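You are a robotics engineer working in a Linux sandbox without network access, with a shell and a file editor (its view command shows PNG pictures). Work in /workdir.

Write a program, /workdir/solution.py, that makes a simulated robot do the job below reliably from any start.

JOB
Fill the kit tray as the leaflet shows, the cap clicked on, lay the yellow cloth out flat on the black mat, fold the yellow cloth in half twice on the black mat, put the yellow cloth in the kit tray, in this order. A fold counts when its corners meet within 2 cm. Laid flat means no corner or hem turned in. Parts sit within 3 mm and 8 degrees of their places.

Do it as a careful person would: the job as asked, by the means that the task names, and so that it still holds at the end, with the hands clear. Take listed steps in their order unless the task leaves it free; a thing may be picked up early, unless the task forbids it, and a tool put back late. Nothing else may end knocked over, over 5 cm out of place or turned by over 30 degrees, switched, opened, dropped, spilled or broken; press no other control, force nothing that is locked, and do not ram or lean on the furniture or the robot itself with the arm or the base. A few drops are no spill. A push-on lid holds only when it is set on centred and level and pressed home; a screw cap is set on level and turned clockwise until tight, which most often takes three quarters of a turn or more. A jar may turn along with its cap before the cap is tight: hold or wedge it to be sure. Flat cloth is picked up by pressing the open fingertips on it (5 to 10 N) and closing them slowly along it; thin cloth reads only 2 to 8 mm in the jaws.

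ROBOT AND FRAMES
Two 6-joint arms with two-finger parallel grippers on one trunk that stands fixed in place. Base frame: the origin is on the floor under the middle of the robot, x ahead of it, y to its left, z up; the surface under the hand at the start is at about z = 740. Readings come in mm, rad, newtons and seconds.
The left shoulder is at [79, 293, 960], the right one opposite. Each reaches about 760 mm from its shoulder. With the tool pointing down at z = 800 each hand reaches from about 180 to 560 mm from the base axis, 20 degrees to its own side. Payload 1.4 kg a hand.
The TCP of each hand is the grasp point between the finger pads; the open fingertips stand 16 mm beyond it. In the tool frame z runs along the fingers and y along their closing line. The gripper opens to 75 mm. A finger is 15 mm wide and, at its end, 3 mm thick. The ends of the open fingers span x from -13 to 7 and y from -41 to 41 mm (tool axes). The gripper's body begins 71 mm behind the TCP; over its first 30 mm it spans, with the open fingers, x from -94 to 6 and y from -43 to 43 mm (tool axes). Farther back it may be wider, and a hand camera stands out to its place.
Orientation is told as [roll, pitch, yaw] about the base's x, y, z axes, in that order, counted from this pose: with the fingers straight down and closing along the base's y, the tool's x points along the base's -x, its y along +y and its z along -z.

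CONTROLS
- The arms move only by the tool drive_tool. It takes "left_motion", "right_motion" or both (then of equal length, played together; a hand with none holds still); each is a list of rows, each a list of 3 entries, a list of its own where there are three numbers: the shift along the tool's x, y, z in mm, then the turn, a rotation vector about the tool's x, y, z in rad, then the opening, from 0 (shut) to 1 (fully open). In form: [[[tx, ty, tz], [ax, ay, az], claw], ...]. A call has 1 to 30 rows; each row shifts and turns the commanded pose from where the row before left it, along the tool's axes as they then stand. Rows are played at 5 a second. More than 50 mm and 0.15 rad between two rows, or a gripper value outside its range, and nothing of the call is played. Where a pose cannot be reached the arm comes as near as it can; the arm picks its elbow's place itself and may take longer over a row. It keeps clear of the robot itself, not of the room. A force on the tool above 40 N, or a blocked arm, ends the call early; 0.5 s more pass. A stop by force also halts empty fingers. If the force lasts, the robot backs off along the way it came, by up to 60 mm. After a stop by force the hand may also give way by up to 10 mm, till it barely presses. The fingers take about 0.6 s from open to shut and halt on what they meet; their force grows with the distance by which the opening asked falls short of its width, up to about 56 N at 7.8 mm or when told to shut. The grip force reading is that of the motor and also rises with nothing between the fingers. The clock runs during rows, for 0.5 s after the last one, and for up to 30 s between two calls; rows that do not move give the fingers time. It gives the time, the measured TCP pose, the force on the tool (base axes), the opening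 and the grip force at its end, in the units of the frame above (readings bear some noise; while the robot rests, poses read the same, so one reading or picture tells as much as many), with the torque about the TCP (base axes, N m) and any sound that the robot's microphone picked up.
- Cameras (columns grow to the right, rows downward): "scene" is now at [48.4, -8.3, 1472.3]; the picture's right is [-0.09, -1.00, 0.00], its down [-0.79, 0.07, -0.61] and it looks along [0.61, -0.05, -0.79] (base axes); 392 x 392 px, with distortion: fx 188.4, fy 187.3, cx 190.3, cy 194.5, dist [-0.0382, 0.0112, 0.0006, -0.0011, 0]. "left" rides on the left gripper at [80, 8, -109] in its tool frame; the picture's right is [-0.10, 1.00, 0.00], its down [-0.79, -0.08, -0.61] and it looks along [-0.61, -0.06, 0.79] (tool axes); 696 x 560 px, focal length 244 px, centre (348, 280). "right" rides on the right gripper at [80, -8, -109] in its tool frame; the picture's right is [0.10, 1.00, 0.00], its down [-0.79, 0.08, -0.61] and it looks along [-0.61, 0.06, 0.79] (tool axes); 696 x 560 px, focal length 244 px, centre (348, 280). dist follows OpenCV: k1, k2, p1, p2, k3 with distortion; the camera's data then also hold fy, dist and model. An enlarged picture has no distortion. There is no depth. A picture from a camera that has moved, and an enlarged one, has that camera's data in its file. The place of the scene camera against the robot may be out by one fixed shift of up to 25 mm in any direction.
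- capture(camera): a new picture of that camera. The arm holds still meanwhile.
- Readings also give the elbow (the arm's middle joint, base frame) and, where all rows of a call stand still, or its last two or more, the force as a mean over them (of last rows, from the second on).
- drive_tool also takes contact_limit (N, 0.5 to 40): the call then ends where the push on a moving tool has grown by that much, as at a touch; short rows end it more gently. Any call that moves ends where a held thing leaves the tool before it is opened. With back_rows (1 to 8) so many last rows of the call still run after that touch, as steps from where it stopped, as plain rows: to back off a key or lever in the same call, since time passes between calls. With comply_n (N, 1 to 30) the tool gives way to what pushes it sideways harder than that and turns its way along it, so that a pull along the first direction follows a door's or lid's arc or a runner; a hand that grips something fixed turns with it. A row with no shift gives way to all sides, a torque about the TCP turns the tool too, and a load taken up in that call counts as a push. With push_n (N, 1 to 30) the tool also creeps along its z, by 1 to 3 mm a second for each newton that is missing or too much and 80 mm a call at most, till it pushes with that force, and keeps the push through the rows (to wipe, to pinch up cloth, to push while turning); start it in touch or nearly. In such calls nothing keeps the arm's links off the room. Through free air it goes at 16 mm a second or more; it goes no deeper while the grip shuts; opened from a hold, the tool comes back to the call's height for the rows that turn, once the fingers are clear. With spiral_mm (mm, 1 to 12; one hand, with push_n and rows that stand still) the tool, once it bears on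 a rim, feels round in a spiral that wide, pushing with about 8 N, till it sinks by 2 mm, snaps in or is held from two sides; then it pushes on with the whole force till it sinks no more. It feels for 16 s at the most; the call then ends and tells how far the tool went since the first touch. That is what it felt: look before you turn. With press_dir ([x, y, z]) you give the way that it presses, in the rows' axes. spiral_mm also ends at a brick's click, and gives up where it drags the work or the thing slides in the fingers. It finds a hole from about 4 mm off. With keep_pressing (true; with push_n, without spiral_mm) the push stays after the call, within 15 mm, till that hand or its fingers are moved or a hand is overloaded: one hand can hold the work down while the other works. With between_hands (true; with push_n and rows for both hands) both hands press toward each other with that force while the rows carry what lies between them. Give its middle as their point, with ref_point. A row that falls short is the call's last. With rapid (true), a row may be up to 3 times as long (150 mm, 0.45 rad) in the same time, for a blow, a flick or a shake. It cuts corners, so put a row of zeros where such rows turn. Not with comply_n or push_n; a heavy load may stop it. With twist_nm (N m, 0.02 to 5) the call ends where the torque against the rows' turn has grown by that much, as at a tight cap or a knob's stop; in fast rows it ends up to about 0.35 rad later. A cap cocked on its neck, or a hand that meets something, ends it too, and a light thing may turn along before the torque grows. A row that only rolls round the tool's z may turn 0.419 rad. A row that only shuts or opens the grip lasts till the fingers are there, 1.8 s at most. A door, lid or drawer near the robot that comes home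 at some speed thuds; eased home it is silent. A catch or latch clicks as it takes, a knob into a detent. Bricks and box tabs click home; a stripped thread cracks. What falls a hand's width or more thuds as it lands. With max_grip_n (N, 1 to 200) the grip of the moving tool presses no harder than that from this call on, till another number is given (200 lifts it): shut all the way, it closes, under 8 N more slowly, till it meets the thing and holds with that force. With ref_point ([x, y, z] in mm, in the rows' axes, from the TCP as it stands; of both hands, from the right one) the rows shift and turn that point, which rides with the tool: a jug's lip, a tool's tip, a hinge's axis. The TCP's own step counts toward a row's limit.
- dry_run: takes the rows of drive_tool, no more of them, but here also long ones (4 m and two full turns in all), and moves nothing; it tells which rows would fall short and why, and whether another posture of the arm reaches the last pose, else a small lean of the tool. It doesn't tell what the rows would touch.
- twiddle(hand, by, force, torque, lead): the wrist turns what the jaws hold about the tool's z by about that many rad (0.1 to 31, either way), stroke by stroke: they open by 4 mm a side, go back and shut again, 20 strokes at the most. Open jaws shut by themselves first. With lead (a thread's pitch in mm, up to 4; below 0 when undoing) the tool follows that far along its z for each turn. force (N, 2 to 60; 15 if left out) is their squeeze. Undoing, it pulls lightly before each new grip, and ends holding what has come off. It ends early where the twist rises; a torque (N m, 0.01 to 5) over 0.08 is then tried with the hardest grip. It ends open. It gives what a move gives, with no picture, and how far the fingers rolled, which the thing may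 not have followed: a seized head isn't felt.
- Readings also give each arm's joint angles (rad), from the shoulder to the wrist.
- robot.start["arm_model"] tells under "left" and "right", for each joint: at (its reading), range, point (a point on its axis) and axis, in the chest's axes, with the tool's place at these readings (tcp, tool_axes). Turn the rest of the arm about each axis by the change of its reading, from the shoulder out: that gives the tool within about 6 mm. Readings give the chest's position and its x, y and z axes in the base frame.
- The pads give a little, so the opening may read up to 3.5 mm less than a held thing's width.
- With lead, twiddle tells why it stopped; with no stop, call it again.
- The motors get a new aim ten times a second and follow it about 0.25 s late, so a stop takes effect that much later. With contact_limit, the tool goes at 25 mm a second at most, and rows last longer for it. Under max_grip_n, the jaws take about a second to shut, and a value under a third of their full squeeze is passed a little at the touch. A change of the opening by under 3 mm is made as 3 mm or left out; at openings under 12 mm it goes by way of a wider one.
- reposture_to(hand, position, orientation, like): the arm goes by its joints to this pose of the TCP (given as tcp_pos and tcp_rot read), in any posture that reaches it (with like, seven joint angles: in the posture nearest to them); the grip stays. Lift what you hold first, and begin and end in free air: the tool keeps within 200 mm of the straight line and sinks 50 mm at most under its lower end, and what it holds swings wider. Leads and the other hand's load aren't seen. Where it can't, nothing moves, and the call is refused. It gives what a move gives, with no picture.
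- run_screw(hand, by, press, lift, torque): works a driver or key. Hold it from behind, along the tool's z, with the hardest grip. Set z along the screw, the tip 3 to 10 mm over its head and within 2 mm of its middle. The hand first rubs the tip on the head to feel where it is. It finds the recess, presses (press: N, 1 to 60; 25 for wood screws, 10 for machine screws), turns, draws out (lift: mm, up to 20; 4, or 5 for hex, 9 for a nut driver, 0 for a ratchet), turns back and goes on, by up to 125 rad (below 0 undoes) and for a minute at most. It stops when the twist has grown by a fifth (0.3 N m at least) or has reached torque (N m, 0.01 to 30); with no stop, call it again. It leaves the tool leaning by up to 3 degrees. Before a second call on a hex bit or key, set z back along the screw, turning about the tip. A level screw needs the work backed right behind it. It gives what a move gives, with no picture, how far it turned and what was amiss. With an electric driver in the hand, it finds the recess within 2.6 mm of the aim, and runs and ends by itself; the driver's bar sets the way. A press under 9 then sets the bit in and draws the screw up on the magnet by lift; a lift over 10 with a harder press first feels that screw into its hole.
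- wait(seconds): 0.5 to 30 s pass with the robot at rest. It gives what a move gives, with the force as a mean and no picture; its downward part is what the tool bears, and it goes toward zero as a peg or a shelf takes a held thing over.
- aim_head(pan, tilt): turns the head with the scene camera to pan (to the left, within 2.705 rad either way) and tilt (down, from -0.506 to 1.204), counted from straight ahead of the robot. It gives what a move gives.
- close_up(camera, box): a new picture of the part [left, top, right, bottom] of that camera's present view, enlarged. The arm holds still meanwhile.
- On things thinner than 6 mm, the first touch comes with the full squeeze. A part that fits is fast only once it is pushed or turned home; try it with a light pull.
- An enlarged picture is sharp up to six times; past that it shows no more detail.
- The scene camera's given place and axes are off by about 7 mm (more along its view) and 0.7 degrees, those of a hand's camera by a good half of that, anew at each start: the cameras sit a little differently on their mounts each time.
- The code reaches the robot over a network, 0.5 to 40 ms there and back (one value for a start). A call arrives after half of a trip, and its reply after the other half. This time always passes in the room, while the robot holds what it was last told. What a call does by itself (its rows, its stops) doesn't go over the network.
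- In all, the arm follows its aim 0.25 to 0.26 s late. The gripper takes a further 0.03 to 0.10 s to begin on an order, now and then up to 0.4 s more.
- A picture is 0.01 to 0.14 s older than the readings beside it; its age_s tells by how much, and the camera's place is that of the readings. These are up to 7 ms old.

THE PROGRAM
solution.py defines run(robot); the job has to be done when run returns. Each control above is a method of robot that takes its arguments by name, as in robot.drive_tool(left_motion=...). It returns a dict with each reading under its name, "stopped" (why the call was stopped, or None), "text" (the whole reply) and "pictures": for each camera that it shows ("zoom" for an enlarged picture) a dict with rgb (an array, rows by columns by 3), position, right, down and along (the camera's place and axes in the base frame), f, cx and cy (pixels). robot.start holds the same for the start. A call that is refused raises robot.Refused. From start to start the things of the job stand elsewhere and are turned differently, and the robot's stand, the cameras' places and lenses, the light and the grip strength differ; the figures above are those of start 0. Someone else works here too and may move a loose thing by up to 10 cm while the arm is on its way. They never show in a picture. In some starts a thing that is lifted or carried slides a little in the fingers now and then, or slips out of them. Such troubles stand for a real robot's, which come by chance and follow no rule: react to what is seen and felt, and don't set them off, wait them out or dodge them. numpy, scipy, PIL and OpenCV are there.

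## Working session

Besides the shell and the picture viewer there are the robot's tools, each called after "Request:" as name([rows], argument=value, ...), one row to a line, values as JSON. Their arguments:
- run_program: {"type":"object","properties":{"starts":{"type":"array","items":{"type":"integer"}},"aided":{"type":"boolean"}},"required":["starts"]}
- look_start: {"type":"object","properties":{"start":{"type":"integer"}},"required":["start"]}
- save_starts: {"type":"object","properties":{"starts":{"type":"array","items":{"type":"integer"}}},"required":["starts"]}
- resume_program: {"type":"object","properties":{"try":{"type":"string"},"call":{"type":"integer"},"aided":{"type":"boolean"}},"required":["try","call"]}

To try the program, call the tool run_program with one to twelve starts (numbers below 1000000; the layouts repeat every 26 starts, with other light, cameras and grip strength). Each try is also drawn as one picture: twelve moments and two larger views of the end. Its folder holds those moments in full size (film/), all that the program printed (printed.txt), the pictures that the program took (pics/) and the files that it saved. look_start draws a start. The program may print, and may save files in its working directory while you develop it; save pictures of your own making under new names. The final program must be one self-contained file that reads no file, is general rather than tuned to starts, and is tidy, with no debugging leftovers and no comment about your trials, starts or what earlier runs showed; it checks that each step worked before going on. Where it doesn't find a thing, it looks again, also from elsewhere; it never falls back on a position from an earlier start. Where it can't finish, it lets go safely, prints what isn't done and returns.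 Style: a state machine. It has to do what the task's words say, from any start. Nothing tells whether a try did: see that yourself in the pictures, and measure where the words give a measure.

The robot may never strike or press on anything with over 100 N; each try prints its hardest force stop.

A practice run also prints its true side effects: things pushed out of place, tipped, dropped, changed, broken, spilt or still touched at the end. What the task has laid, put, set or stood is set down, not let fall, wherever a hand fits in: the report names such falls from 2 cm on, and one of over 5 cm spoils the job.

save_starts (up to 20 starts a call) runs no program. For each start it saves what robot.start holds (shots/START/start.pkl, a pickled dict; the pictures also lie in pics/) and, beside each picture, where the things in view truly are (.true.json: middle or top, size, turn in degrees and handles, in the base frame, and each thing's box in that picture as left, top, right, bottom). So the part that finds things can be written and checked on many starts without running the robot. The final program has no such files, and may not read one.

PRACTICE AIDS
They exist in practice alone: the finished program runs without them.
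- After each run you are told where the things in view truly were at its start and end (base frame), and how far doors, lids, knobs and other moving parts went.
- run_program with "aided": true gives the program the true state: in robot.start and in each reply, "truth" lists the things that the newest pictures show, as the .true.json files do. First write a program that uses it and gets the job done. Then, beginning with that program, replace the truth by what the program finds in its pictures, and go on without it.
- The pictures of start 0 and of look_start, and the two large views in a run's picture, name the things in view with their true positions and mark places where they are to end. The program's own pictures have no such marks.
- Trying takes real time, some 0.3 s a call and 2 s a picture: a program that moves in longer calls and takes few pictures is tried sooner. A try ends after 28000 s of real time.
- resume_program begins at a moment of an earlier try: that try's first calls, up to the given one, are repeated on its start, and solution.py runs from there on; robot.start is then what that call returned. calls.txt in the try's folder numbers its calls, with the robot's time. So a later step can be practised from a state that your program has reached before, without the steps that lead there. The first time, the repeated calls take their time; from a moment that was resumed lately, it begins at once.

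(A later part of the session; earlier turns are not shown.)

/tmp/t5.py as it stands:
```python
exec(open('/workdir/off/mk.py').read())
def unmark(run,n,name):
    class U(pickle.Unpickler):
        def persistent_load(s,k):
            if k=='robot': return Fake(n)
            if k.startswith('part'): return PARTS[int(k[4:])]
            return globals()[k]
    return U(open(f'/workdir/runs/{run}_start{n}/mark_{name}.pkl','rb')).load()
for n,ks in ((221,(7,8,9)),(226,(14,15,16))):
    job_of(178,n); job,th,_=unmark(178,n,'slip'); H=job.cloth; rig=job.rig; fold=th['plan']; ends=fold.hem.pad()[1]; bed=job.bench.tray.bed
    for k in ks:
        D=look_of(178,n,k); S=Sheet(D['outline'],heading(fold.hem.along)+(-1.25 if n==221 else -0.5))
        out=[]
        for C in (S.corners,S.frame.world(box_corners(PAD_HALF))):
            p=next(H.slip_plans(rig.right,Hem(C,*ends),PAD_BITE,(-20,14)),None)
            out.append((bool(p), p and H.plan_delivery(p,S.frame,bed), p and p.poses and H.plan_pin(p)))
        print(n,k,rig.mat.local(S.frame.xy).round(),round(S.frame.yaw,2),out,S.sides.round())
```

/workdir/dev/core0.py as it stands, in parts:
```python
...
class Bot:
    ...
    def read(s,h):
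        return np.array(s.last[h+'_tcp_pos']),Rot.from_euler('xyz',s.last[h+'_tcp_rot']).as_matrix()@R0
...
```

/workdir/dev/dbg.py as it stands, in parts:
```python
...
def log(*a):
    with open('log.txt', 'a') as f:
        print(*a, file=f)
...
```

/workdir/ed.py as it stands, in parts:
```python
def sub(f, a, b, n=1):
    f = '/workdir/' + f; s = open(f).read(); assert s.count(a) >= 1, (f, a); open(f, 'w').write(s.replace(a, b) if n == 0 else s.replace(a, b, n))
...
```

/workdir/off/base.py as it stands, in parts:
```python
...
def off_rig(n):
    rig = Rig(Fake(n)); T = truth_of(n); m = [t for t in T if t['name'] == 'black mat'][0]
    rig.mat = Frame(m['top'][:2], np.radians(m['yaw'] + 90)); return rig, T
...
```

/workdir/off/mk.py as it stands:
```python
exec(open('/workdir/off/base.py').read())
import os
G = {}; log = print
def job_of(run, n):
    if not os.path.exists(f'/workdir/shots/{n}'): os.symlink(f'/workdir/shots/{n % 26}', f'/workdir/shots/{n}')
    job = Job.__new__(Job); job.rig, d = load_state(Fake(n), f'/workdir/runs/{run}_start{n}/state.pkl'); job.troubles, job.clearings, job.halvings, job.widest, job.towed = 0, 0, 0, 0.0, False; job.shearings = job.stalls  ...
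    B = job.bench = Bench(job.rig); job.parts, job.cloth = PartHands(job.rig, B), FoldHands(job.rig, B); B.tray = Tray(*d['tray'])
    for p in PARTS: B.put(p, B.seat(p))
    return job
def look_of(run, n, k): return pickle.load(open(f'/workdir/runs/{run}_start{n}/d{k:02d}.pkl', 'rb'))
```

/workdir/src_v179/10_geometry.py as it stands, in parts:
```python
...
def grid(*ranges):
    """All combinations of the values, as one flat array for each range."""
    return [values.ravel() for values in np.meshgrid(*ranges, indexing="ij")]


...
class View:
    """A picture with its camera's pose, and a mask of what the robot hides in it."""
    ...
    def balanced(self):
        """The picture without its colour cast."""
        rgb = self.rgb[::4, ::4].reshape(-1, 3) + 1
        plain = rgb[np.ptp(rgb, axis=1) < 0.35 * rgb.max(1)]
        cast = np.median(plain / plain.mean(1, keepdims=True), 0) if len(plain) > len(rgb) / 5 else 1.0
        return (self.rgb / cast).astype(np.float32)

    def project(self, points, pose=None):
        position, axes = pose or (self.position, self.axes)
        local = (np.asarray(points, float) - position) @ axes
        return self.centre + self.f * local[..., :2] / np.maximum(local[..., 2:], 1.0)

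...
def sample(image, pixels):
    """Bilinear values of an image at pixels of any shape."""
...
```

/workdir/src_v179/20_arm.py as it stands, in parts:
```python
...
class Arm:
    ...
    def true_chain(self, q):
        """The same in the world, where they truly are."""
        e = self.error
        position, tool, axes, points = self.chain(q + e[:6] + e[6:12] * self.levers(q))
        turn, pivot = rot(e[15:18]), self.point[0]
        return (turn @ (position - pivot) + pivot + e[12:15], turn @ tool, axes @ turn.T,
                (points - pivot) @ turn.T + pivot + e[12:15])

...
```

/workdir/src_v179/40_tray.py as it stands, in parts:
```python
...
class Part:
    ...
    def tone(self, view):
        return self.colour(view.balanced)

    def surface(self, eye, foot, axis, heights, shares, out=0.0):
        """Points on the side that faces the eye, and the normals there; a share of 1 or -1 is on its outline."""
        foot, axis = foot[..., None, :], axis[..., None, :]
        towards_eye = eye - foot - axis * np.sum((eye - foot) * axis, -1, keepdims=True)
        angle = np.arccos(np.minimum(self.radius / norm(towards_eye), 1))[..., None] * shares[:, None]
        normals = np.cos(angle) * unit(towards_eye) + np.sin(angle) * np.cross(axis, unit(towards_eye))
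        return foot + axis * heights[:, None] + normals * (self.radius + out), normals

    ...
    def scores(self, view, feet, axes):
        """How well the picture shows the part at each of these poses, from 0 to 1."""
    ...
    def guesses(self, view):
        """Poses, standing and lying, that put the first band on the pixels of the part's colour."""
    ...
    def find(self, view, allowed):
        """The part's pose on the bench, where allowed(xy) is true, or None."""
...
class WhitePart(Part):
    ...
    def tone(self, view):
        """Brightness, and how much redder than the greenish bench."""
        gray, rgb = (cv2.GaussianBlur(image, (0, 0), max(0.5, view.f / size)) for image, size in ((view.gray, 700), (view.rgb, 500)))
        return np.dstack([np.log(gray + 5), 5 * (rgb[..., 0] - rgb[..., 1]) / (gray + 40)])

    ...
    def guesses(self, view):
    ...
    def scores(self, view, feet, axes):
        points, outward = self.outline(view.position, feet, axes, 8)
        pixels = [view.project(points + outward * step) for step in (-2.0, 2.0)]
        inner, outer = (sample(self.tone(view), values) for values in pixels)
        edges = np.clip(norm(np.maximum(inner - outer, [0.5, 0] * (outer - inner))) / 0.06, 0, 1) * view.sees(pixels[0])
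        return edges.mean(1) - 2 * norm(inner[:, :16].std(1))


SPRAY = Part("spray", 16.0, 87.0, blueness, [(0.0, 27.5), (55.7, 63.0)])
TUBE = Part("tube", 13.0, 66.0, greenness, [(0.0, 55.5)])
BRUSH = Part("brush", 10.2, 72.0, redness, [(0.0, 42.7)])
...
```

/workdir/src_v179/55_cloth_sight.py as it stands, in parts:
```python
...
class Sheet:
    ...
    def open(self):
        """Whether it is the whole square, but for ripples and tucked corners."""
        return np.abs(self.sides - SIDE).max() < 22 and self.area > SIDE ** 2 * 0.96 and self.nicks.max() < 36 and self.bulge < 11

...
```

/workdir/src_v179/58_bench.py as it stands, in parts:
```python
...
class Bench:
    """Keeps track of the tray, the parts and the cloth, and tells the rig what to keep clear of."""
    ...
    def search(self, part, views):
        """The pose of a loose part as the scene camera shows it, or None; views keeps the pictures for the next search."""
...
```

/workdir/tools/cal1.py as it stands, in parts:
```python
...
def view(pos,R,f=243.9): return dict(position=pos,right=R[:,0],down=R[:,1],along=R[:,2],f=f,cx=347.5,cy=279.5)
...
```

```bash
cd /workdir; cat > /tmp/t8.py <<'E'
exec(open('/tmp/t5.py').read().split('for n,ks')[0])
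job_of(179,243); job,th,_=unmark(179,243,'pad'); rig=job.rig; arm=rig.right
def amp(arm,q):
    p,_,ax,pts=arm.true_chain(q); J=np.r_[np.cross(ax,p-pts).T/1000, ax.T]
    tau=arm.friction*arm.STIFFNESS/1000
    return np.abs(np.linalg.inv(J.T)[:3])@tau, pts.round()
q=np.array([0.00997,1.3177,0.877,1.122,0.577,-0.616])
print(amp(arm,q), arm.limits.round(2), arm.lengths, arm.friction)
for q in ([0.5,0.25,1.59,1.29,1.56,0.5],[0.3,1.0,1.3,1.1,0.9,-0.6],[0.0,1.3,0.5,1.1,1.2,-0.6]): print(amp(arm,np.array(q))[0])
E
python3 /tmp/t8.py; awk '$1>=305 && $1<=309' runs/179_start243/spy.txt | cut -c1-700; grep -n -B3 -A3 "arm was stopped" runs/179_start243/log.txt | cut -c1-200
```

```text
(array([10.33,  3.94,  1.46]), array([[ 113., -303.,  915.],
       [ 133., -303.,  956.],
       [ 389., -301., 1020.],
       [ 622., -299.,  921.],
       [ 633., -299.,  838.],
       [ 590., -269.,  835.]])) [[-2.58  3.02]
 [-1.54  2.06]
 [ 0.03  3.05]
 [-1.54  1.54]
 [ 0.03  3.11]
 [-2.06  2.06]] [264.05 252.25  73.99] [0.   0.   0.01 0.01 0.01 0.01]
[4.61 3.31 2.89]
[6.82 2.33 1.1 ]
[24.19  2.48  2.82]
305 None close_up {'camera': 'scene', 'box': [115, 201, 181, 267]}   []
306 None capture {'camera': 'scene'}   []
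307 352.3 drive_tool {'left_motion': 30, 'right_motion': 30} stopped in row 30 (right hand): the force on the tool passed its limit at 40 N (the readings are from after the stop); the commanded pose is now the measured one stops so far: 1, the hardest at 40 N | stopped in row 30 (right hand): the force on the tool passed its limit at 40 N (the readings are from after the stop); the commanded pose is now the measured one [[298.7, 57.8, 816.6], 41.9, [-0.2, -0.2, 0.1], [547.8, -17.9, 896.8], 41.9, [-1.6, -2.2, -5.6]]
308 353.0 reposture_to {'hand': 'left', 'position': [298.69968206540557, 57.800094342838065, 816.6001082611266], 'orientation': [-0.018999719975954177, 0.07299987222529025, 1.2700004086476455], 'like': [0.6402827918604507, 0.35497680918770164, 0.0, 2.1150883075756424, 0.6294236156809392, 1.5082229045071824, 1.9122456907694798]}  stops so far: 1, the hardest at 40 N []
309 353.8 reposture_to {'hand': 'right', 'position': [547.7996971891874, -17.90037140854372, 896.8004294587951], 'orientation': [-0.11299872253672627, -0.45899732049166175, 1.2739987397143167], 'like': [0.5067887338152546, 1.0304113932737258, 0.0, 0.6358539585025129, 1.057818113114314, 1.3444856138596197, -0.6926690809099835]}  stops so far: 1, the hardest at 40 N []
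109-#1 call 306 area 20103 sides [230. 200. 165.   9.] diag [167. 236.] nicks [ 4.   4.   3.3 16.1] bulge 56.2
110-STATE lay_out 334.6 29 392
111-   grab (np.float64(0.6), 193, [-159, 204], [32, 176]) best (np.float64(0.6), 193, [32, 176], [-159, 204]) cpu 29
112:TROUBLE an arm was stopped on its way: stopped in row 30 (right hand): the force on the tool passed its limit at 40 N (the readings are from after the stop); the commanded pose is now the measured
113-STATE survey 360.5 29 407
114-   stands spray 1128 5223 0
115-   stands brush 600 2647 0
```

```bash
cd /workdir; cat src/58_bench.py; head -30 runs/179_start253/log.txt | cut -c1-200; ls runs/179_start253/*.png | head -30
```

```text
# ---------------------------------------------------------------- what stands where

class Bench:
    """Keeps track of the tray, the parts and the cloth, and tells the rig what to keep clear of."""

    TILES = [(60, -110), (60, 110), (240, -110), (240, 110), (-90, -110), (-90, 110), (240, 340), (-20, 340), (60, -300)]

    def __init__(self, rig):
        self.rig, self.tray, self.cloth = rig, None, None
        self.poses, self.views = {}, []
        self.publish()

    def publish(self):
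        mat = self.rig.mat
        boxes = {"back of the bench": (Frame(mat.world([650, 100]), mat.yaw), np.array([300, 600]), 300),
                 "side of the bench": (Frame(mat.world([100, -565]), mat.yaw), np.array([270, 300]), 45)}
        boxes.update({part.name: part.obstacle(*pose) for part, pose in self.poses.items()})
        if self.tray is not None:
            boxes.update(self.tray.obstacles())
        self.rig.obstacles = boxes

    def put(self, part, pose):
        self.poses.pop(part, None)
        if pose is not None:
            self.poses[part] = pose
        self.publish()

    def on_bench(self, xy):
        return (np.abs(self.rig.mat.local(xy) - [130, 60]) < [305, 460]).all(-1)

    def in_bed(self, xy):
        return (np.abs(self.tray.bed.local(xy)) < 86).all(-1)

    def seat(self, part):
        """Where the part belongs."""
        if part is CAP:
            foot, axis = self.poses[SPRAY]
            return foot + axis * CAP_SEAT, axis
        return self.tray.seat(part)

    def seated(self, part):
        known = part in self.poses and (part is not CAP or self.seated(SPRAY))
        return known and norm(self.poses[part][0] - self.seat(part)[0]) < 3

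    def wide_view(self):
        return self.rig.scene_view(at(self.rig.mat.world([130, 110] + box_corners([290, 400]))))

    def look_at_tray(self):
        """True if the scene camera shows the tray; what sits in it goes along with it."""
        before = self.tray
        inside = [part for part in self.poses if self.seated(part)] if before else []
        for rough in (before, None):
            rough = rough or find_tray(self.wide_view(), self.rig.mat, before)
            if rough is not None:
                view = self.rig.scene_view(rough.foam_corners())
                for part in inside:
                    view.hide(part.hull(at(rough.world(before.local(self.poses[part][0])), self.poses[part][0][2] - TABLE_Z), UP))
                for reach in (8, 16):
                    tray, _, share = rough.fitted(view, reach)
                    if share > 0.5:
                        self.move_tray(tray)
                        return True
        return False

    def check_seats(self):
        """If a part does not show in its place as it should, see whether it stands on the bench instead."""
        inside = [part for part in PARTS if self.seated(part) and part is not CAP]
        view = inside and self.rig.scene_view(np.vstack([self.tray.foam_corners() + UP * height for height in (0, 70)]))
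        for part in inside:
            if not self.stands_right(part, view):
                self.put(part, self.search(part, {}) or self.seat(part)); log('   DOUBT', part.name, self.seated(part))

    def move_tray(self, tray):
        inside = [part for part in PARTS if self.tray and self.seated(part)]
        self.tray = tray
        for part in inside:
            self.poses[part] = self.seat(part)
        self.publish()

    def spot(self, part, view, near=None, within=130.0):
        """The pose of a loose part in a picture, or None."""
        if part is CAP:
            for other, pose in self.poses.items():
                mask = view.covered(other.hull(*pose)) & (other is not CAP)
                if near is not None and norm(pose[0] - view.position) > norm(near - view.position):
                    mask &= ~view.covered(CAP.hull(near, UP), view.f / 40)
                view.hidden |= mask

        def allowed(xy):
            outside = (np.abs(self.tray.local(xy)) > Tray.HALF + 5).any(-1) | self.in_bed(xy) & (part is not CAP)
            return self.on_bench(xy) & outside & (near is None or norm(xy - near[:2]) < within)

        return part.find(view, allowed)

    def tile(self, xy, half=130):
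        return self.rig.scene_view(np.vstack([at(xy[:2] + box_corners([half, half]), height) for height in (0, 60)]))

    def search(self, part, views):
        """The pose of a loose part as the scene camera shows it, or None; views keeps the pictures for the next search."""
        tiles, last = self.rig.mat.world(self.TILES), self.poses.get(part)
        for i in range(len(tiles)) if last is None else np.argsort(norm(tiles - last[0][:2])):
            if i not in views:
                views[i] = self.tile(tiles[i])
            rough = self.spot(part, views[i])
            pose = rough and self.spot(part, self.tile(rough[0], 70), rough[0], 40)
            if pose:
                return pose
        return None

    def look_for(self, parts):
        """Find these loose parts with the scene camera, or else with the hands' cameras; gives those that none shows."""
        views = {}
        for part in sorted(parts, key=lambda part: part is CAP):
            self.put(part, self.search(part, views))
        away = unit(self.cloth.mean(0) - self.rig.scene["position"][:2])
        for xy in [self.cloth[(self.cloth @ away).argmax()], self.cloth.mean(0), *self.rig.mat.world(self.TILES)]:
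            missing = [part for part in parts if part not in self.poses]
            view = missing and self.rig.peek(at(xy + box_corners([90, 90])), enlarged=True)
            for part in missing if view else ():
                self.put(part, self.spot(part, view)); log('   peeked', part.name, self.poses.get(part))
        return [part for part in parts if part not in self.poses]

    def stands_right(self, part, view):
        """Whether the part's colour shows, and keeps within the outline that it has when it is in its place."""
        foot, axis = self.poses[part]
        rings = [foot + axis * height + at(towards(np.arange(12) * np.pi / 6) * (part.radius + out), -TABLE_Z)
                 for out, over in ((3, 4), (22, 22)) for height in (0, part.bands[-1][1] + over)]
        inner, outer = (view.covered(np.vstack(pair)) for pair in (rings[:2], rings[2:]))
        coloured = (part.tone(view) > 0.5) & outer
        log('   stands', part.name, coloured.sum(), inner.sum(), (coloured & ~inner).sum())
        return coloured.sum() > 0.04 * inner.sum() and (coloured & ~inner).sum() <= 0.15 * coloured.sum() + 20

    def cloth_unmoved(self):
        """Whether the scene camera shows the cloth's edge where it was seen last."""
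        view = self.rig.scene_view(np.vstack([at(self.cloth + offset) for offset in box_corners([14, 14])]))
        inward = left_of(unit(np.roll(self.cloth, -4, 0) - np.roll(self.cloth, 4, 0)))
        pixels = view.project(at(np.array([self.cloth + inward * 7, self.cloth - inward * 7]), 4))
        inner, outer = sample(yellowness(view.rgb), pixels)[:, view.sees(pixels).all(0)] > 0.6
        log('   unmoved', (outer | ~inner).sum(), len(inner))
        return (outer | ~inner).sum() < 0.5 * len(inner) + 30

    def look_at_cloth(self, height=3.0, closely=False):
        """True if the cameras show the cloth; closely, a hand's camera fills in what the scene camera does not show."""
        rig = self.rig
        rough = cloth_outline([self.wide_view()], height, rig.mat.world([0, 130]), 420, 3)[0]
        if rough is None or not closely:
            self.cloth = rough
            return rough is not None
        views = self.views = [rig.scene_view(np.vstack([at(rough + offset, height) for offset in box_corners([14, 14])]))]; G['view'] = views[0]
        while True:
            self.cloth, cut = cloth_outline(views, height, (rough.min(0) + rough.max(0)) / 2, np.ptp(rough, axis=0).max() / 2 + 70, 0.7)
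            if self.cloth is None or len(cut) == 0 or len(views) > 2:
                return self.cloth is not None
            view = rig.peek(at(cut[np.argsort(cut[:, 0])[len(cut) // 2]] + box_corners([55, 55]))); log('   peek', len(cut), cut.mean(0), view is not None)
            if view is None:
                return True
            views.append(view); G['peek'] = view
STATE calibrate 0.0 1 0
STATE survey 90.6 6 106
   peeked brush None
   peeked brush None
   peeked brush None
   peeked brush None
   peeked brush None
   peeked brush None
   peeked brush None
   peeked brush None
   peeked brush None
   peeked brush None
   peeked brush None
TROUBLE the brush is not in view
STATE survey 218.2 11 206
   peeked brush None
   peeked brush None
   peeked brush None
   peeked brush None
   peeked brush None
   peeked brush None
   peeked brush None
   peeked brush None
   peeked brush None
   peeked brush None
   peeked brush None
STATE clear 346.7 19 294
   clear [501.74  57.26] True
STATE survey 361.2 19 325
   peeked brush None
runs/179_start253/film.png
```

```bash
cd /workdir; ls runs/179_start253/pics | sed -n 1,200p | grep png | tr '\n' ' ' | cut -c1-1500; echo; grep -n "class Part" -A100 src/40_tray.py | sed -n 1,135p
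```

```text
000_left.png 000_right.png 000_scene.png 006_scene.png 007_zoom.png 009_scene.png 010_zoom.png 012_zoom.png 015_zoom.png 017_zoom.png 019_zoom.png 022_zoom.png 024_zoom.png 026_zoom.png 029_zoom.png 032_left.png 034_left.png 036_left.png 039_left.png 041_left.png 044_left.png 047_left.png 053_zoom.png 055_zoom.png 057_zoom.png 060_right.png 062_right.png 064_right.png 067_right.png 069_right.png 071_right.png 074_right.png 078_zoom.png 079_zoom.png 080_zoom.png 081_zoom.png 082_zoom.png 083_zoom.png 084_zoom.png 085_zoom.png 086_zoom.png 087_zoom.png 088_zoom.png 089_zoom.png 090_zoom.png 091_zoom.png 092_zoom.png 095_zoom.png 099_zoom.png 103_zoom.png 107_zoom.png 111_zoom.png 116_zoom.png 121_zoom.png 126_zoom.png 133_zoom.png 138_zoom.png 141_zoom.png 145_zoom.png 146_zoom.png 147_zoom.png 148_zoom.png 150_zoom.png 151_zoom.png 152_zoom.png 153_zoom.png 154_zoom.png 155_zoom.png 156_zoom.png 157_zoom.png 158_zoom.png 159_zoom.png 161_zoom.png 165_zoom.png 168_zoom.png 172_zoom.png 175_zoom.png 180_zoom.png 185_zoom.png 190_zoom.png 196_zoom.png 201_zoom.png 204_zoom.png 217_zoom.png 218_zoom.png 219_zoom.png 220_zoom.png 221_zoom.png 222_zoom.png 223_zoom.png 224_zoom.png 225_zoom.png 226_zoom.png 227_zoom.png 228_zoom.png 229_zoom.png 230_zoom.png 234_zoom.png 238_zoom.png 241_zoom.png 

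102:class Part:
103-    """A round part. Its pose is the middle of its foot and its axis; bands are the heights that have its colour."""
104-
105-    LIKELY = 0.5
106-
107-    def __init__(self, name, radius, height, colour, bands):
108-        self.name, self.radius, self.height, self.colour, self.bands = name, radius, height, colour, bands
109-
110-    def tone(self, view):
111-        return self.colour(view.balanced)
112-
113-    def surface(self, eye, foot, axis, heights, shares, out=0.0):
114-        """Points on the side that faces the eye, and the normals there; a share of 1 or -1 is on its outline."""
115-        foot, axis = foot[..., None, :], axis[..., None, :]
116-        towards_eye = eye - foot - axis * np.sum((eye - foot) * axis, -1, keepdims=True)
117-        angle = np.arccos(np.minimum(self.radius / norm(towards_eye), 1))[..., None] * shares[:, None]
118-        normals = np.cos(angle) * unit(towards_eye) + np.sin(angle) * np.cross(axis, unit(towards_eye))
119-        return foot + axis * heights[:, None] + normals * (self.radius + out), normals
120-
121-    def contour(self, eye, foot, axis):
122-        """Points round the coloured bands, with tangents and outward directions."""
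123-        pieces = []
124-        for low, high in self.bands:
125-            points, normals = self.surface(eye, foot, axis, *grid(np.arange(low + 2, high - 1, 2.0), [-1, 1]))
126-            pieces.append((points, 0 * points + axis, normals))
127-            for height, sense in ((low, -1), (high, 1))[:1 + (low == 0)]:
128-                points, normals = self.surface(eye, foot, axis, *grid([height], np.linspace(-0.75, 0.75, 12)))
129-                pieces.append((points, np.cross(axis, normals), 0 * points + axis * sense))
130-        return [np.vstack(values) for values in zip(*pieces)]
131-
132-    def hull(self, foot, axis):
133-        across = np.linalg.svd(axis[None])[2][1:]
134-        return np.vstack([foot + axis * height + box_corners([self.radius + 2] * 2) @ across for height in (-1, self.height + 1)])
135-
136-    def balls(self, foot, axis):
137-        heights = np.linspace(self.radius - 4, self.height - self.radius + 4, 4)
138-        return np.c_[foot + axis * heights[:, None], np.full(4, self.radius + 2)]
139-
140-    def obstacle(self, foot, axis):
141-        middle, length = foot + axis * self.height / 2, self.height / 2 * norm(axis[:2])
142-        top = max(foot[2], foot[2] + axis[2] * self.height) + self.radius * norm(axis[:2])
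143-        return Frame(middle[:2], heading(axis)), np.array([max(length, self.radius), self.radius]), top - TABLE_Z
144-
145-    def scores(self, view, feet, axes):
146-        """How well the picture shows the part at each of these poses, from 0 to 1."""
147-        low, high = self.bands[0]
148-        probes = [(grid(np.r_[np.concatenate([np.linspace(a + 3, b - 3, 4) for a, b in self.bands])], [-0.45, 0, 0.45]), 0, 1),
149-                  (grid(np.linspace(low + 5, high - 5, 3), [-1, 1]), 5, -0.6), (grid([low - 7, high + 7], [-0.3, 0.3]), 0, -0.6)]
150-        image, total = np.clip(self.tone(view) * 2.5 - 0.6, 0, 1).astype(np.float32), 0
151-        for (heights, shares), out, weight in probes:
152-            pixels = view.project(self.surface(view.position, feet, axes, heights, shares, out)[0])
153-            total = total + weight * (sample(image, pixels) * view.sees(pixels)).mean(-1)
154-        return total
155-
156-    def guesses(self, view):
157-        """Poses, standing and lying, that put the first band on the pixels of the part's colour."""
158-        pixels = np.argwhere((self.tone(view) > 0.5) & (view.hidden == 0))[:, ::-1]
159-        pixels, middle = pixels[::len(pixels) // 1500 + 1], np.mean(self.bands[0])
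160-        standing = view.on_table(pixels, middle)
161-        standing = at(standing + unit(standing - view.position[:2]) * self.radius)
162-        axes = at(towards(np.arange(24) * np.pi / 12), -TABLE_Z)
163-        lying = at(view.on_table(pixels[::2], self.radius), self.radius)[:, None] - axes * middle
164-        return (np.vstack([standing, lying.reshape(-1, 3)]),
165-                np.vstack([0 * standing + UP, np.broadcast_to(axes, lying.shape).reshape(-1, 3)]))
166-
167-    def fit(self, view, pose, sigma, reach):
168-        """The pose to which the part's contour leads; pose(x) gives the foot and the axis. Also the share that fits."""
169-        x, share = fit_contour(view, -self.tone(view), lambda x: self.contour(view.position, *pose(x)), sigma, reach, self.is_edge)
170-        return pose(x), share
171-
172-    @staticmethod
173-    def is_edge(inner, outer):
174-        return (inner < -0.35) & (outer > 0.7 * inner)
175-
176-    def find(self, view, allowed):
177-        """The part's pose on the bench, where allowed(xy) is true, or None."""
178-        feet, axes = self.guesses(view)
179-        feet, axes = feet[allowed(feet[:, :2])], axes[allowed(feet[:, :2])]
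180-        if len(feet) == 0:
181-            return None
182-        scores = self.scores(view, feet, axes) - 0.05 * (axes[:, 2] < 0.5)
183-        fits = []
184-        for choice in (axes[:, 2] > 0.5, axes[:, 2] < 0.5):
185-            best = np.argmax(np.where(choice, scores, -1))
186-            if choice[best] and scores[best] > max(self.LIKELY, scores.max() - 0.2):
187-                foot, axis = feet[best], axes[best]
188-                pose, share = self.fit(view, lambda x: (foot + x[:3], rot_z(x[3]) @ axis), [6, 6, 0.5, 0.2], 5)
189-                fits.append((share + 0.1 * axis[2], pose))
190-        share, pose = max(fits, key=lambda fit: fit[0], default=(0, None))
191-        return pose if share > 0.28 else None
192-
193-
194-class WhitePart(Part):
195-    """A plain white cylinder, known by its outline alone."""
196-
197-    LIKELY = 0.78
198-
199-    def __init__(self, name, radius, height):
200-        super().__init__(name, radius, height, None, None)
201-
202-    def tone(self, view):
```

```bash
cd /workdir; sed -n 202,251p src/40_tray.py; python3 - <<'E'
import cv2,numpy as np
ims=[cv2.resize(cv2.imread(f'/workdir/runs/179_start253/pics/{k}_zoom.png'),(400,400)) for k in ('082','083','095','099','103','111')]
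cv2.imwrite('/workdir/view/a.png',np.vstack([np.hstack(ims[:3]),np.hstack(ims[3:])]))
E
```

```text
    def tone(self, view):
        """Brightness, and how much redder than the greenish bench."""
        gray, rgb = (cv2.GaussianBlur(image, (0, 0), max(0.5, view.f / size)) for image, size in ((view.gray, 700), (view.rgb, 500)))
        return np.dstack([np.log(gray + 5), 5 * (rgb[..., 0] - rgb[..., 1]) / (gray + 40)])

    def outline(self, eye, feet, axes, count):
        """Points and outward directions round the end that faces the eye, along the sides and round the far end."""
        near = np.sum((eye - feet) * axes, -1)[..., None, None] > self.height / 2
        sides, normals = self.surface(eye, feet, axes, np.zeros(3), np.array([0.0, 1.0, -1.0]))
        front, axes = normals[..., :1, :], axes[..., None, :]
        angles = np.r_[np.linspace(-np.pi, np.pi, 2 * count, endpoint=False), np.linspace(-1, 1, count // 2)][:, None]
        rings = np.cos(angles) * front + np.sin(angles) * np.cross(axes, front)
        heights = self.height * np.where(np.arange(len(angles))[:, None] < 2 * count, near, ~near)
        steps = np.repeat(np.linspace(3, self.height - 3, count // 2), 2)[:, None]
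        pick = [1, 2] * (count // 2)
        points = [feet[..., None, :] + axes * heights + rings * (self.radius - 0.2), sides[..., pick, :] + axes * steps]
        return np.concatenate(points, -2), np.concatenate([rings, normals[..., pick, :]], -2)

    def contour(self, eye, foot, axis):
        points, outward = self.outline(eye, foot, axis, 16)
        return points, np.where(np.arange(len(points))[:, None] < 40, np.cross(axis, outward), axis), outward

    @staticmethod
    def is_edge(inner, outer):
        return unit(outer - inner) * (norm(outer - inner) > 0.03)[..., None]

    def guesses(self, view):
        light = (view.gray > 0.5 * np.percentile(view.gray, 90)) & (np.ptp(view.balanced, axis=-1) < 0.3 * view.gray)
        pixels = np.argwhere(light & (view.hidden == 0))[:, ::-1]
        tops = at(np.unique(np.rint(view.on_table(pixels, self.height) / 1.5), axis=0) * 1.5, self.height)
        inner, outer = (sample(self.tone(view), view.project(tops[:, None] + at(towards(np.arange(10) * np.pi / 5) * radius, -TABLE_Z)))
                        for radius in (self.radius - 2.5, self.radius + 2.5))
        disc = np.clip(norm(inner - outer) / 0.05, 0, 1).mean(1) - 3 * norm(inner.std(1))
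        feet = at(tops[np.argsort(-disc)[:1500]])
        return feet, 0 * feet + UP

    def scores(self, view, feet, axes):
        points, outward = self.outline(view.position, feet, axes, 8)
        pixels = [view.project(points + outward * step) for step in (-2.0, 2.0)]
        inner, outer = (sample(self.tone(view), values) for values in pixels)
        edges = np.clip(norm(np.maximum(inner - outer, [0.5, 0] * (outer - inner))) / 0.06, 0, 1) * view.sees(pixels[0])
        return edges.mean(1) - 2 * norm(inner[:, :16].std(1))


SPRAY = Part("spray", 16.0, 87.0, blueness, [(0.0, 27.5), (55.7, 63.0)])
TUBE = Part("tube", 13.0, 66.0, greenness, [(0.0, 55.5)])
BRUSH = Part("brush", 10.2, 72.0, redness, [(0.0, 42.7)])
CAP = WhitePart("cap", 12.4, 26.0)
PARTS = (SPRAY, CAP, BRUSH, TUBE)            # in the leaflet's order
CAP_SEAT, COLLAR = 66.5, 75.5               # heights on the spray: of the cap's rim when it is on, and of the collar's top
```

View /workdir/view/a.png

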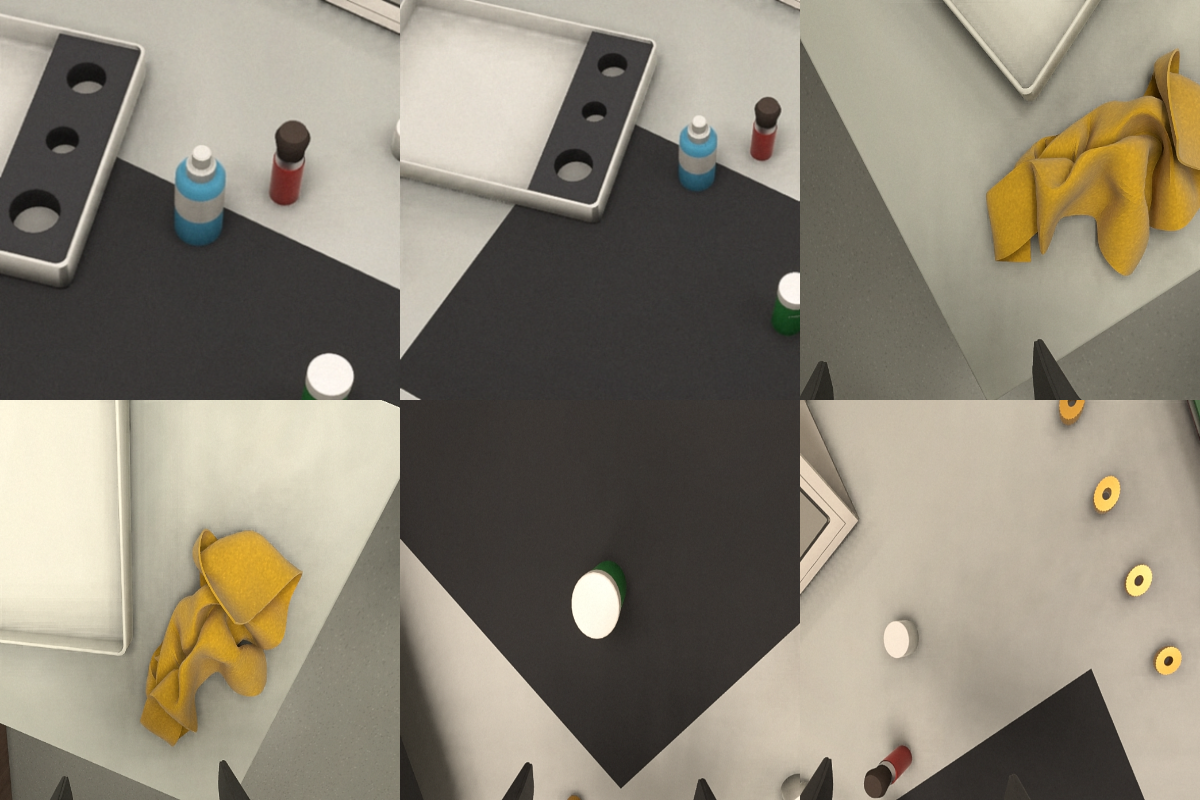

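```bash
cd /workdir; grep -n -E "def (redness|blueness|greenness|yellowness|balanced)" -A7 src/*.py | cut -d- -f3- | cut -c1-200; grep -n "balanced" src/10_geometry.py; cat runs/179_start253/pics/082_zoom.json | cut -c1-600; cat off/base.py | head -30; ls runs/179_start253
```

```text
src/10_geometry.py:105:    def balanced(self):
        """The picture without its colour cast."""
        rgb = self.rgb[::4, ::4].reshape(-1, 3) + 1
        plain = rgb[np.ptp(rgb, axis=1) < 0.35 * rgb.max(1)]
        cast = np.median(plain / plain.mean(1, keepdims=True), 0) if len(plain) > len(rgb) / 5 else 1.0
        return (self.rgb / cast).astype(np.float32)

    def project(self, points, pose=None):

src/40_tray.py:90:def blueness(rgb):
    return (rgb[..., 2] - rgb[..., 0]) / (rgb.mean(-1) + 20) / 0.6


src/40_tray.py:94:def greenness(rgb):
    return (rgb[..., 1] - np.maximum(rgb[..., 0], rgb[..., 2])) / (rgb.mean(-1) + 20) / 0.65


src/40_tray.py:98:def redness(rgb):
    return (rgb[..., 0] - 1.5 * np.maximum(rgb[..., 1], rgb[..., 2])) / (rgb.mean(-1) + 20) / 0.85


class Part:
    """A round part. Its pose is the middle of its foot and its axis; bands are the heights that have its colour."""

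    LIKELY = 0.5

src/55_cloth_sight.py:8:def yellowness(rgb):
    return (np.minimum(rgb[..., 0], 1.5 * rgb[..., 1]) - rgb[..., 2] - np.maximum(rgb[..., 1] - rgb[..., 0], 0)) / (rgb.mean(-1) + 30)


def resample(contour, step=1.0):
    """Evenly spaced points along a closed contour."""
    closed = np.vstack([contour, contour[:1]])
    way = np.r_[0, np.cumsum(norm(np.diff(closed, axis=0)))]
105:    def balanced(self):
{"position": [33.2, -22.5, 1460.1], "right": [-0.2733, -0.9619, 0.0], "down": [-0.8375, 0.238, -0.4919], "along": [0.4731, -0.1344, -0.8707], "f": 1223.6, "cx": 176.6, "cy": 276.1, "age_s": 0.036}
import glob, pickle, json, sys
for f in sorted(glob.glob('/workdir/src/*.py')): exec(compile(open(f).read(), f, 'exec'))
exec(open('/workdir/dev/dbg.py').read())
class Fake:
    def __init__(s, n): s.start = pickle.load(open(f'/workdir/shots/{n}/start.pkl', 'rb'))
def truth_of(n):
    d = json.load(open(f'/workdir/shots/{n}/pics/000_scene.true.json')); return d if isinstance(d, list) else d.get('things', d)
def off_rig(n):
    rig = Rig(Fake(n)); T = truth_of(n); m = [t for t in T if t['name'] == 'black mat'][0]
    rig.mat = Frame(m['top'][:2], np.radians(m['yaw'] + 90)); return rig, T
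LAYOUTS = [0, 1, 4, 7, 8, 15, 17, 20, 23, 3, 13, 16, 24]
calls.txt
film
film.png
log.txt
pics
printed.txt
solution.py
spy.txt
```

```bash
cd /workdir; sed -n 72,104p src/10_geometry.py; cat > /tmp/t9.py <<'E'
exec(open('/workdir/off/base.py').read())
def vw(run,k):
    d=json.load(open(f'/workdir/runs/{run}/pics/{k}_zoom.json')); d['rgb']=cv2.imread(f'/workdir/runs/{run}/pics/{k}_zoom.png')[...,::-1].copy(); return View(d)
for k in ('082','083','084','085','086','087','088','089','090','091','092'):
    v=vw('179_start253',k); t=BRUSH.tone(v); m=t>0.3
    feet,axes=BRUSH.guesses(v) if (t>0.5).any() else (np.zeros((0,3)),)*2
    s=BRUSH.scores(v,feet,axes) if len(feet) else [0]
    print(k,m.sum(),(t>0.5).sum(),np.percentile(t[m],[20,50,90]).round(2) if m.any() else None, np.median(v.rgb[m],0) if m.any() else None,(v.rgb[200,200]/v.balanced[200,200]).round(2),round(max(s),2),BRUSH.find(v,lambda xy:np.ones(len(xy),bool)))
E
python3 /tmp/t9.py
```

```text
    def world(self, local):
        return self.xy + np.asarray(local, float) @ self.axes

    def local(self, xy):
        return (np.asarray(xy, float)[..., :2] - self.xy) @ self.axes.T


def polygon_samples(corners, count, margin=0.03):
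    """Points along the sides of a counter-clockwise polygon, with their outward normals."""
    share = np.linspace(margin, 1 - margin, count)[:, None]
    sides = list(zip(corners, np.roll(corners, -1, 0)))
    points = np.vstack([a + (b - a) * share for a, b in sides])
    normals = np.repeat([-left_of(unit(b - a)) for a, b in sides], count, 0)
    return points, normals


# ---------------------------------------------------------------- pictures

class View:
    """A picture with its camera's pose, and a mask of what the robot hides in it."""

    def __init__(self, picture):
        self.rgb = np.asarray(picture["rgb"], np.float32)
        self.gray = self.rgb.mean(2)
        self.f = float(picture["f"])
        self.centre = np.array([picture["cx"], picture["cy"]]) - 0.5
        self.position = np.array(picture["position"], float)
        axes = np.array([picture["right"], picture["down"], picture["along"]], float).T
        self.axes = Rotation.from_matrix(axes).as_matrix()
        self.hidden = np.zeros(self.gray.shape, np.uint8)

082 699 353 [0.4  0.5  0.64] [109.  45.  40.] [1.04 1.01 0.95] 0.49 None
083 387 211 [0.41 0.51 0.64] [107.  44.  39.] [1.04 1.01 0.95] 0.45 None
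084 350 171 [0.39 0.49 0.61] [108.   45.   39.5] [1.04 1.01 0.95] 0.46 None
085 485 282 [0.41 0.52 0.63] [109.  45.  40.] [1.04 1.01 0.95] 0.48 None
086 1 0 [0.32 0.32 0.32] [57. 28.  0.] [1.04 1.   0.97] 0 None
087 13 3 [0.33 0.41 0.53] [24.  8.  0.] [1.04 1.01 0.95] 0.05 None
088 110 55 [0.38 0.5  0.99] [146.5  52.   45. ] [1.04 1.01 0.94] 0.17 None
089 14 0 [0.33 0.36 0.45] [25.  9.  0.] [1.04 1.01 0.94] 0 None
090 6 1 [0.33 0.35 0.45] [54.5 26.   0. ] [1.04 1.   0.96] 0.04 None
091 57 0 [0.36 0.42 0.47] [93. 41. 36.] [1.04 1.   0.96] 0 None
092 745 407 [0.42 0.51 0.65] [110.  45.  40.] [1.04 1.01 0.95] 0.54 (array([ 472.5 , -221.92,  739.97]), array([0., 0., 1.]))
```

```bash
cd /workdir; cat > /tmp/t10.py <<'E'
exec(open('/workdir/off/base.py').read())
import re,os
def vw(run,k):
    d=json.load(open(f'{run}/pics/{k:03d}_zoom.json')); d['rgb']=cv2.imread(f'{run}/pics/{k:03d}_zoom.png')[...,::-1].copy(); return View(d)
for run in sorted(glob.glob('/workdir/runs/17[6-9]_start*')):
    L=open(run+'/log.txt').read(); m=re.search(r'STATE survey ([\d.]+)',L)
    if not m or 'STATE calibrate 0.0' not in L: continue
    t0=float(m.group(1)); ks=[]
    for line in open(run+'/calls.txt'):
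        w=line.split()
        if len(w)>3 and w[0].isdigit() and float(w[1])>=t0-0.1:
            if w[3]=='close_up': ks.append(int(w[0]))
            elif len(ks)>4: break
    V=[vw(run,k) for k in ks if os.path.exists(f'{run}/pics/{k:03d}_zoom.png')]
    out=[]
    for p in (SPRAY,BRUSH,TUBE):
        best=(0,0)
        for v in V:
            t=p.tone(v)
            if (t>0.5).sum()<20: continue
            feet,axes=p.guesses(v); feet,axes=feet[axes[:,2]>.5],axes[axes[:,2]>.5]
            s=p.scores(v,feet,axes); i=s.argmax()
            if s[i]>best[0]:
                px=v.project(p.surface(v.position,feet[i],axes[i],*grid(np.linspace(6,p.bands[0][1]-4,5),[-.4,0,.4]))[0])
                best=(round(float(s[i]),2),round(float(np.median(sample(t.astype(np.float32),px))),2))
        out.append(best)
    print(run[-12:],out)
E
time python3 /tmp/t10.py
```

```text
176_start161 [(0, 0), (0, 0), (0, 0)]
176_start169 [(0, 0), (0, 0), (0, 0)]
176_start172 [(0, 0), (0, 0), (0, 0)]
176_start174 [(0, 0), (0, 0), (0, 0)]
176_start175 [(0.92, 0.98), (0.44, 0.46), (0.69, 0.7)]
176_start178 [(0, 0), (0, 0), (0, 0)]
176_start179 [(0, 0), (0, 0), (0, 0)]
176_start181 [(0, 0), (0, 0), (0, 0)]
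176_start182 [(0, 0), (0, 0), (0, 0)]
176_start186 [(0, 0), (0, 0), (0, 0)]
176_start189 [(0, 0), (0, 0), (0, 0)]
176_start199 [(0, 0), (0, 0), (0, 0)]
177_start161 [(0, 0), (0, 0), (0, 0)]
177_start169 [(0, 0), (0, 0), (0, 0)]
177_start172 [(0, 0), (0, 0), (0, 0)]
177_start174 [(0, 0), (0, 0), (0, 0)]
177_start175 [(0, 0), (0, 0), (0, 0)]
177_start178 [(0, 0), (0, 0), (0, 0)]
177_start179 [(0.97, 1.07), (0.86, 1.13), (0.78, 0.8)]
177_start181 [(0, 0), (0, 0), (0, 0)]
177_start182 [(0, 0), (0, 0), (0, 0)]
177_start186 [(0, 0), (0, 0), (0, 0)]
177_start189 [(0, 0), (0, 0), (0, 0)]
177_start199 [(0.97, 0.93), (0.65, 0.58), (0.6, 0.53)]
178_start208 [(0, 0), (0, 0), (0, 0)]
178_start212 [(0, 0), (0, 0), (0, 0)]
178_start213 [(0, 0), (0, 0), (0, 0)]
178_start216 [(1.0, 0.97), (1.0, 1.22), (0.9, 0.84)]
178_start221 [(0, 0), (0, 0), (0, 0)]
178_start224 [(0, 0), (0, 0), (0, 0)]
178_start225 [(0, 0), (0, 0), (0, 0)]
178_start226 [(0, 0), (0, 0), (0, 0)]
178_start227 [(0, 0), (0, 0), (0, 0)]
178_start228 [(0.95, 0.98), (0.95, 1.16), (0.74, 0.78)]
178_start231 [(0, 0), (0, 0), (0, 0)]
178_start233 [(0, 0), (0, 0), (0, 0)]
179_start234 [(0, 0), (0, 0), (0, 0)]
179_start237 [(0, 0), (0, 0), (0, 0)]
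179_start238 [(0, 0), (0, 0), (0, 0)]
179_start241 [(0, 0), (0, 0), (0, 0)]
179_start243 [(0, 0), (0, 0), (0, 0)]
179_start247 [(0, 0), (0, 0), (0, 0)]
179_start249 [(0.89, 0.97), (0.88, 1.11), (0.68, 0.63)]
179_start250 [(0, 0), (0, 0), (0, 0)]
179_start252 [(0, 0), (0, 0), (0, 0)]
179_start253 [(0.93, 0.94), (0.35, 0.23), (0.66, 0.68)]
179_start256 [(0, 0), (0, 0), (0, 0)]
179_start258 [(0, 0), (0, 0), (0, 0)]
real	0m1.178s
user	0m1.115s
sys	0m0.091s
```

```bash
cd /workdir; sed -i "s/elif len(ks)>4: break/if len(ks)>16: break/; s#runs/17\[6-9\]_start#runs/17[7-9]_start#" /tmp/t10.py; time python3 /tmp/t10.py; ls runs/179_start258/pics | wc -l
```

```text
177_start161 [(0.94, 1.02), (0.94, 0.72), (0.81, 0.83)]
177_start169 [(0, 0), (0, 0), (0, 0)]
177_start172 [(0.89, 0.78), (0.66, 0.62), (0.49, 0.51)]
177_start174 [(0.93, 0.85), (1.0, 1.19), (0.89, 0.69)]
177_start175 [(1.0, 1.08), (0.53, 0.5), (0.7, 0.76)]
177_start178 [(1.0, 0.9), (0.61, 0.64), (0.89, 0.88)]
177_start179 [(1.0, 1.09), (0.99, 1.22), (0.78, 0.8)]
177_start181 [(1.0, 1.08), (0.78, 1.22), (0.22, -0.02)]
177_start182 [(1.0, 1.09), (0.69, 0.65), (0.45, 0.47)]
177_start186 [(0.19, 0.84), (0, 0), (0, 0)]
177_start189 [(0.24, 0.03), (0.33, -0.43), (0.79, 0.63)]
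177_start199 [(1.0, 0.94), (0.87, 0.64), (0.79, 0.59)]
178_start208 [(1.0, 1.06), (0.98, 0.7), (0.8, 0.83)]
178_start212 [(0.96, 1.01), (0.85, 0.62), (0.89, 0.64)]
178_start213 [(0.89, 0.98), (0.91, 0.71), (0.72, 0.75)]
178_start216 [(1.0, 0.97), (1.0, 1.22), (0.9, 0.84)]
178_start221 [(0, 0), (0, 0), (0, 0)]
178_start224 [(1.0, 0.95), (0.46, 0.47), (0.71, 0.58)]
178_start225 [(0.97, 0.91), (0.68, 0.61), (0.61, 0.57)]
178_start226 [(0.92, 0.85), (1.0, 1.2), (0.88, 0.66)]
178_start227 [(1.0, 1.09), (0.62, 0.51), (0.92, 0.83)]
178_start228 [(0.95, 0.98), (1.0, 1.17), (0.94, 0.9)]
178_start231 [(1.0, 1.09), (0.87, 1.13), (0.76, 0.77)]
178_start233 [(1.0, 1.06), (1.0, 1.23), (0.83, 0.59)]
179_start234 [(0.55, 0.34), (0.95, 0.65), (0.9, 0.88)]
179_start237 [(1.0, 1.09), (0.53, 0.54), (0.88, 0.78)]
179_start238 [(1.0, 1.03), (0.47, 0.46), (0.64, 0.6)]
179_start241 [(0.49, 0.87), (0.74, 0.56), (0.8, 0.61)]
179_start243 [(0.11, 0.66), (0.54, 0.5), (0.91, 0.83)]
179_start247 [(0, 0), (0, 0), (0, 0)]
179_start249 [(1.0, 1.06), (1.0, 1.18), (0.68, 0.63)]
179_start250 [(1.0, 0.88), (0.58, 0.59), (0.62, 0.58)]
179_start252 [(0.94, 0.88), (0.99, 1.18), (0.83, 0.67)]
179_start253 [(1.0, 1.09), (0.45, 0.47), (0.76, 0.83)]
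179_start256 [(1.0, 0.91), (0.96, 0.74), (0.92, 0.89)]
179_start258 [(1.0, 0.96), (0.92, 1.26), (0.67, 0.59)]
374
real	0m6.867s
user	0m6.181s
sys	0m0.161s
```

```bash
cd /workdir; python3 - <<'E'
from ed import *
sub('src/40_tray.py','np.clip(self.tone(view) * 2.5 - 0.6, 0, 1)','np.clip(self.tone(view) * 4 - 0.9, 0, 1)')
sub('src/40_tray.py','pixels = np.argwhere((self.tone(view) > 0.5) & (view.hidden == 0))','pixels = np.argwhere((self.tone(view) > 0.4) & (view.hidden == 0))')
sub('src/40_tray.py','return (inner < -0.35) & (outer > 0.7 * inner)','return (inner < -0.3) & (outer > 0.7 * inner)')
sub('src/58_bench.py','coloured = (part.tone(view) > 0.5) & outer','coloured = (part.tone(view) > 0.42) & outer')
E
cat > /tmp/t11.py <<'E'
exec(open('/tmp/t10.py').read().split('for run in')[0])
for run in sorted(glob.glob('/workdir/runs/17[8-9]_start*')):
    L=open(run+'/log.txt').read(); m=re.search(r'STATE survey ([\d.]+)',L)
    t0=float(m.group(1)); ks=[]
    for line in open(run+'/calls.txt'):
        w=line.split()
        if len(w)>3 and w[0].isdigit() and float(w[1])>=t0-0.1:
            if w[3]=='close_up': ks.append(int(w[0]))
            if len(ks)>13: break
    V=[vw(run,k) for k in ks if os.path.exists(f'{run}/pics/{k:03d}_zoom.png')]
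    n=int(run.split('start')[1]); rig,T=off_rig(n%26); B=Bench(rig); out=[]
    for p in (SPRAY,BRUSH,TUBE):
        P=[r for v in V if v.f>500 and (r:=p.find(v,B.on_bench))]
        X=np.array([r[0][:2] for r in P]).reshape(-1,2)
        out.append((len(P), sum(r[1][2]<.5 for r in P), int(np.ptp(X,axis=0).max()) if len(P) else None))
    print(run[-12:],[tuple(map(lambda v: v if v is None else int(v),o)) for o in out])
E
time python3 /tmp/t11.py
```

```text
178_start208 [(1, 0, 0), (0, 0, None), (0, 0, None)]
178_start212 [(0, 0, None), (1, 0, 0), (1, 0, 0)]
178_start213 [(0, 0, None), (1, 0, 0), (0, 0, None)]
178_start216 [(1, 0, 0), (1, 0, 0), (1, 1, 0)]
178_start221 [(0, 0, None), (0, 0, None), (0, 0, None)]
178_start224 [(1, 0, 0), (0, 0, None), (1, 0, 0)]
178_start225 [(0, 0, None), (0, 0, None), (0, 0, None)]
178_start226 [(0, 0, None), (1, 0, 0), (1, 0, 0)]
178_start227 [(2, 0, 0), (1, 0, 0), (1, 0, 0)]
178_start228 [(0, 0, None), (2, 0, 0), (2, 0, 0)]
178_start231 [(1, 0, 0), (0, 0, None), (0, 0, None)]
178_start233 [(1, 0, 0), (2, 0, 0), (1, 0, 0)]
179_start234 [(0, 0, None), (0, 0, None), (1, 0, 0)]
179_start237 [(1, 0, 0), (0, 0, None), (1, 0, 0)]
179_start238 [(1, 0, 0), (0, 0, None), (0, 0, None)]
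179_start241 [(0, 0, None), (1, 0, 0), (2, 0, 0)]
179_start243 [(0, 0, None), (0, 0, None), (1, 0, 0)]
179_start247 [(0, 0, None), (0, 0, None), (0, 0, None)]
179_start249 [(1, 0, 0), (1, 0, 0), (0, 0, None)]
179_start250 [(1, 0, 0), (1, 0, 0), (1, 0, 0)]
179_start252 [(0, 0, None), (1, 0, 0), (1, 0, 0)]
179_start253 [(0, 0, None), (0, 0, None), (0, 0, None)]
179_start256 [(1, 0, 0), (1, 0, 0), (1, 0, 0)]
179_start258 [(1, 0, 0), (1, 0, 0), (0, 0, None)]
real	0m6.380s
user	0m5.838s
sys	0m0.236s
```

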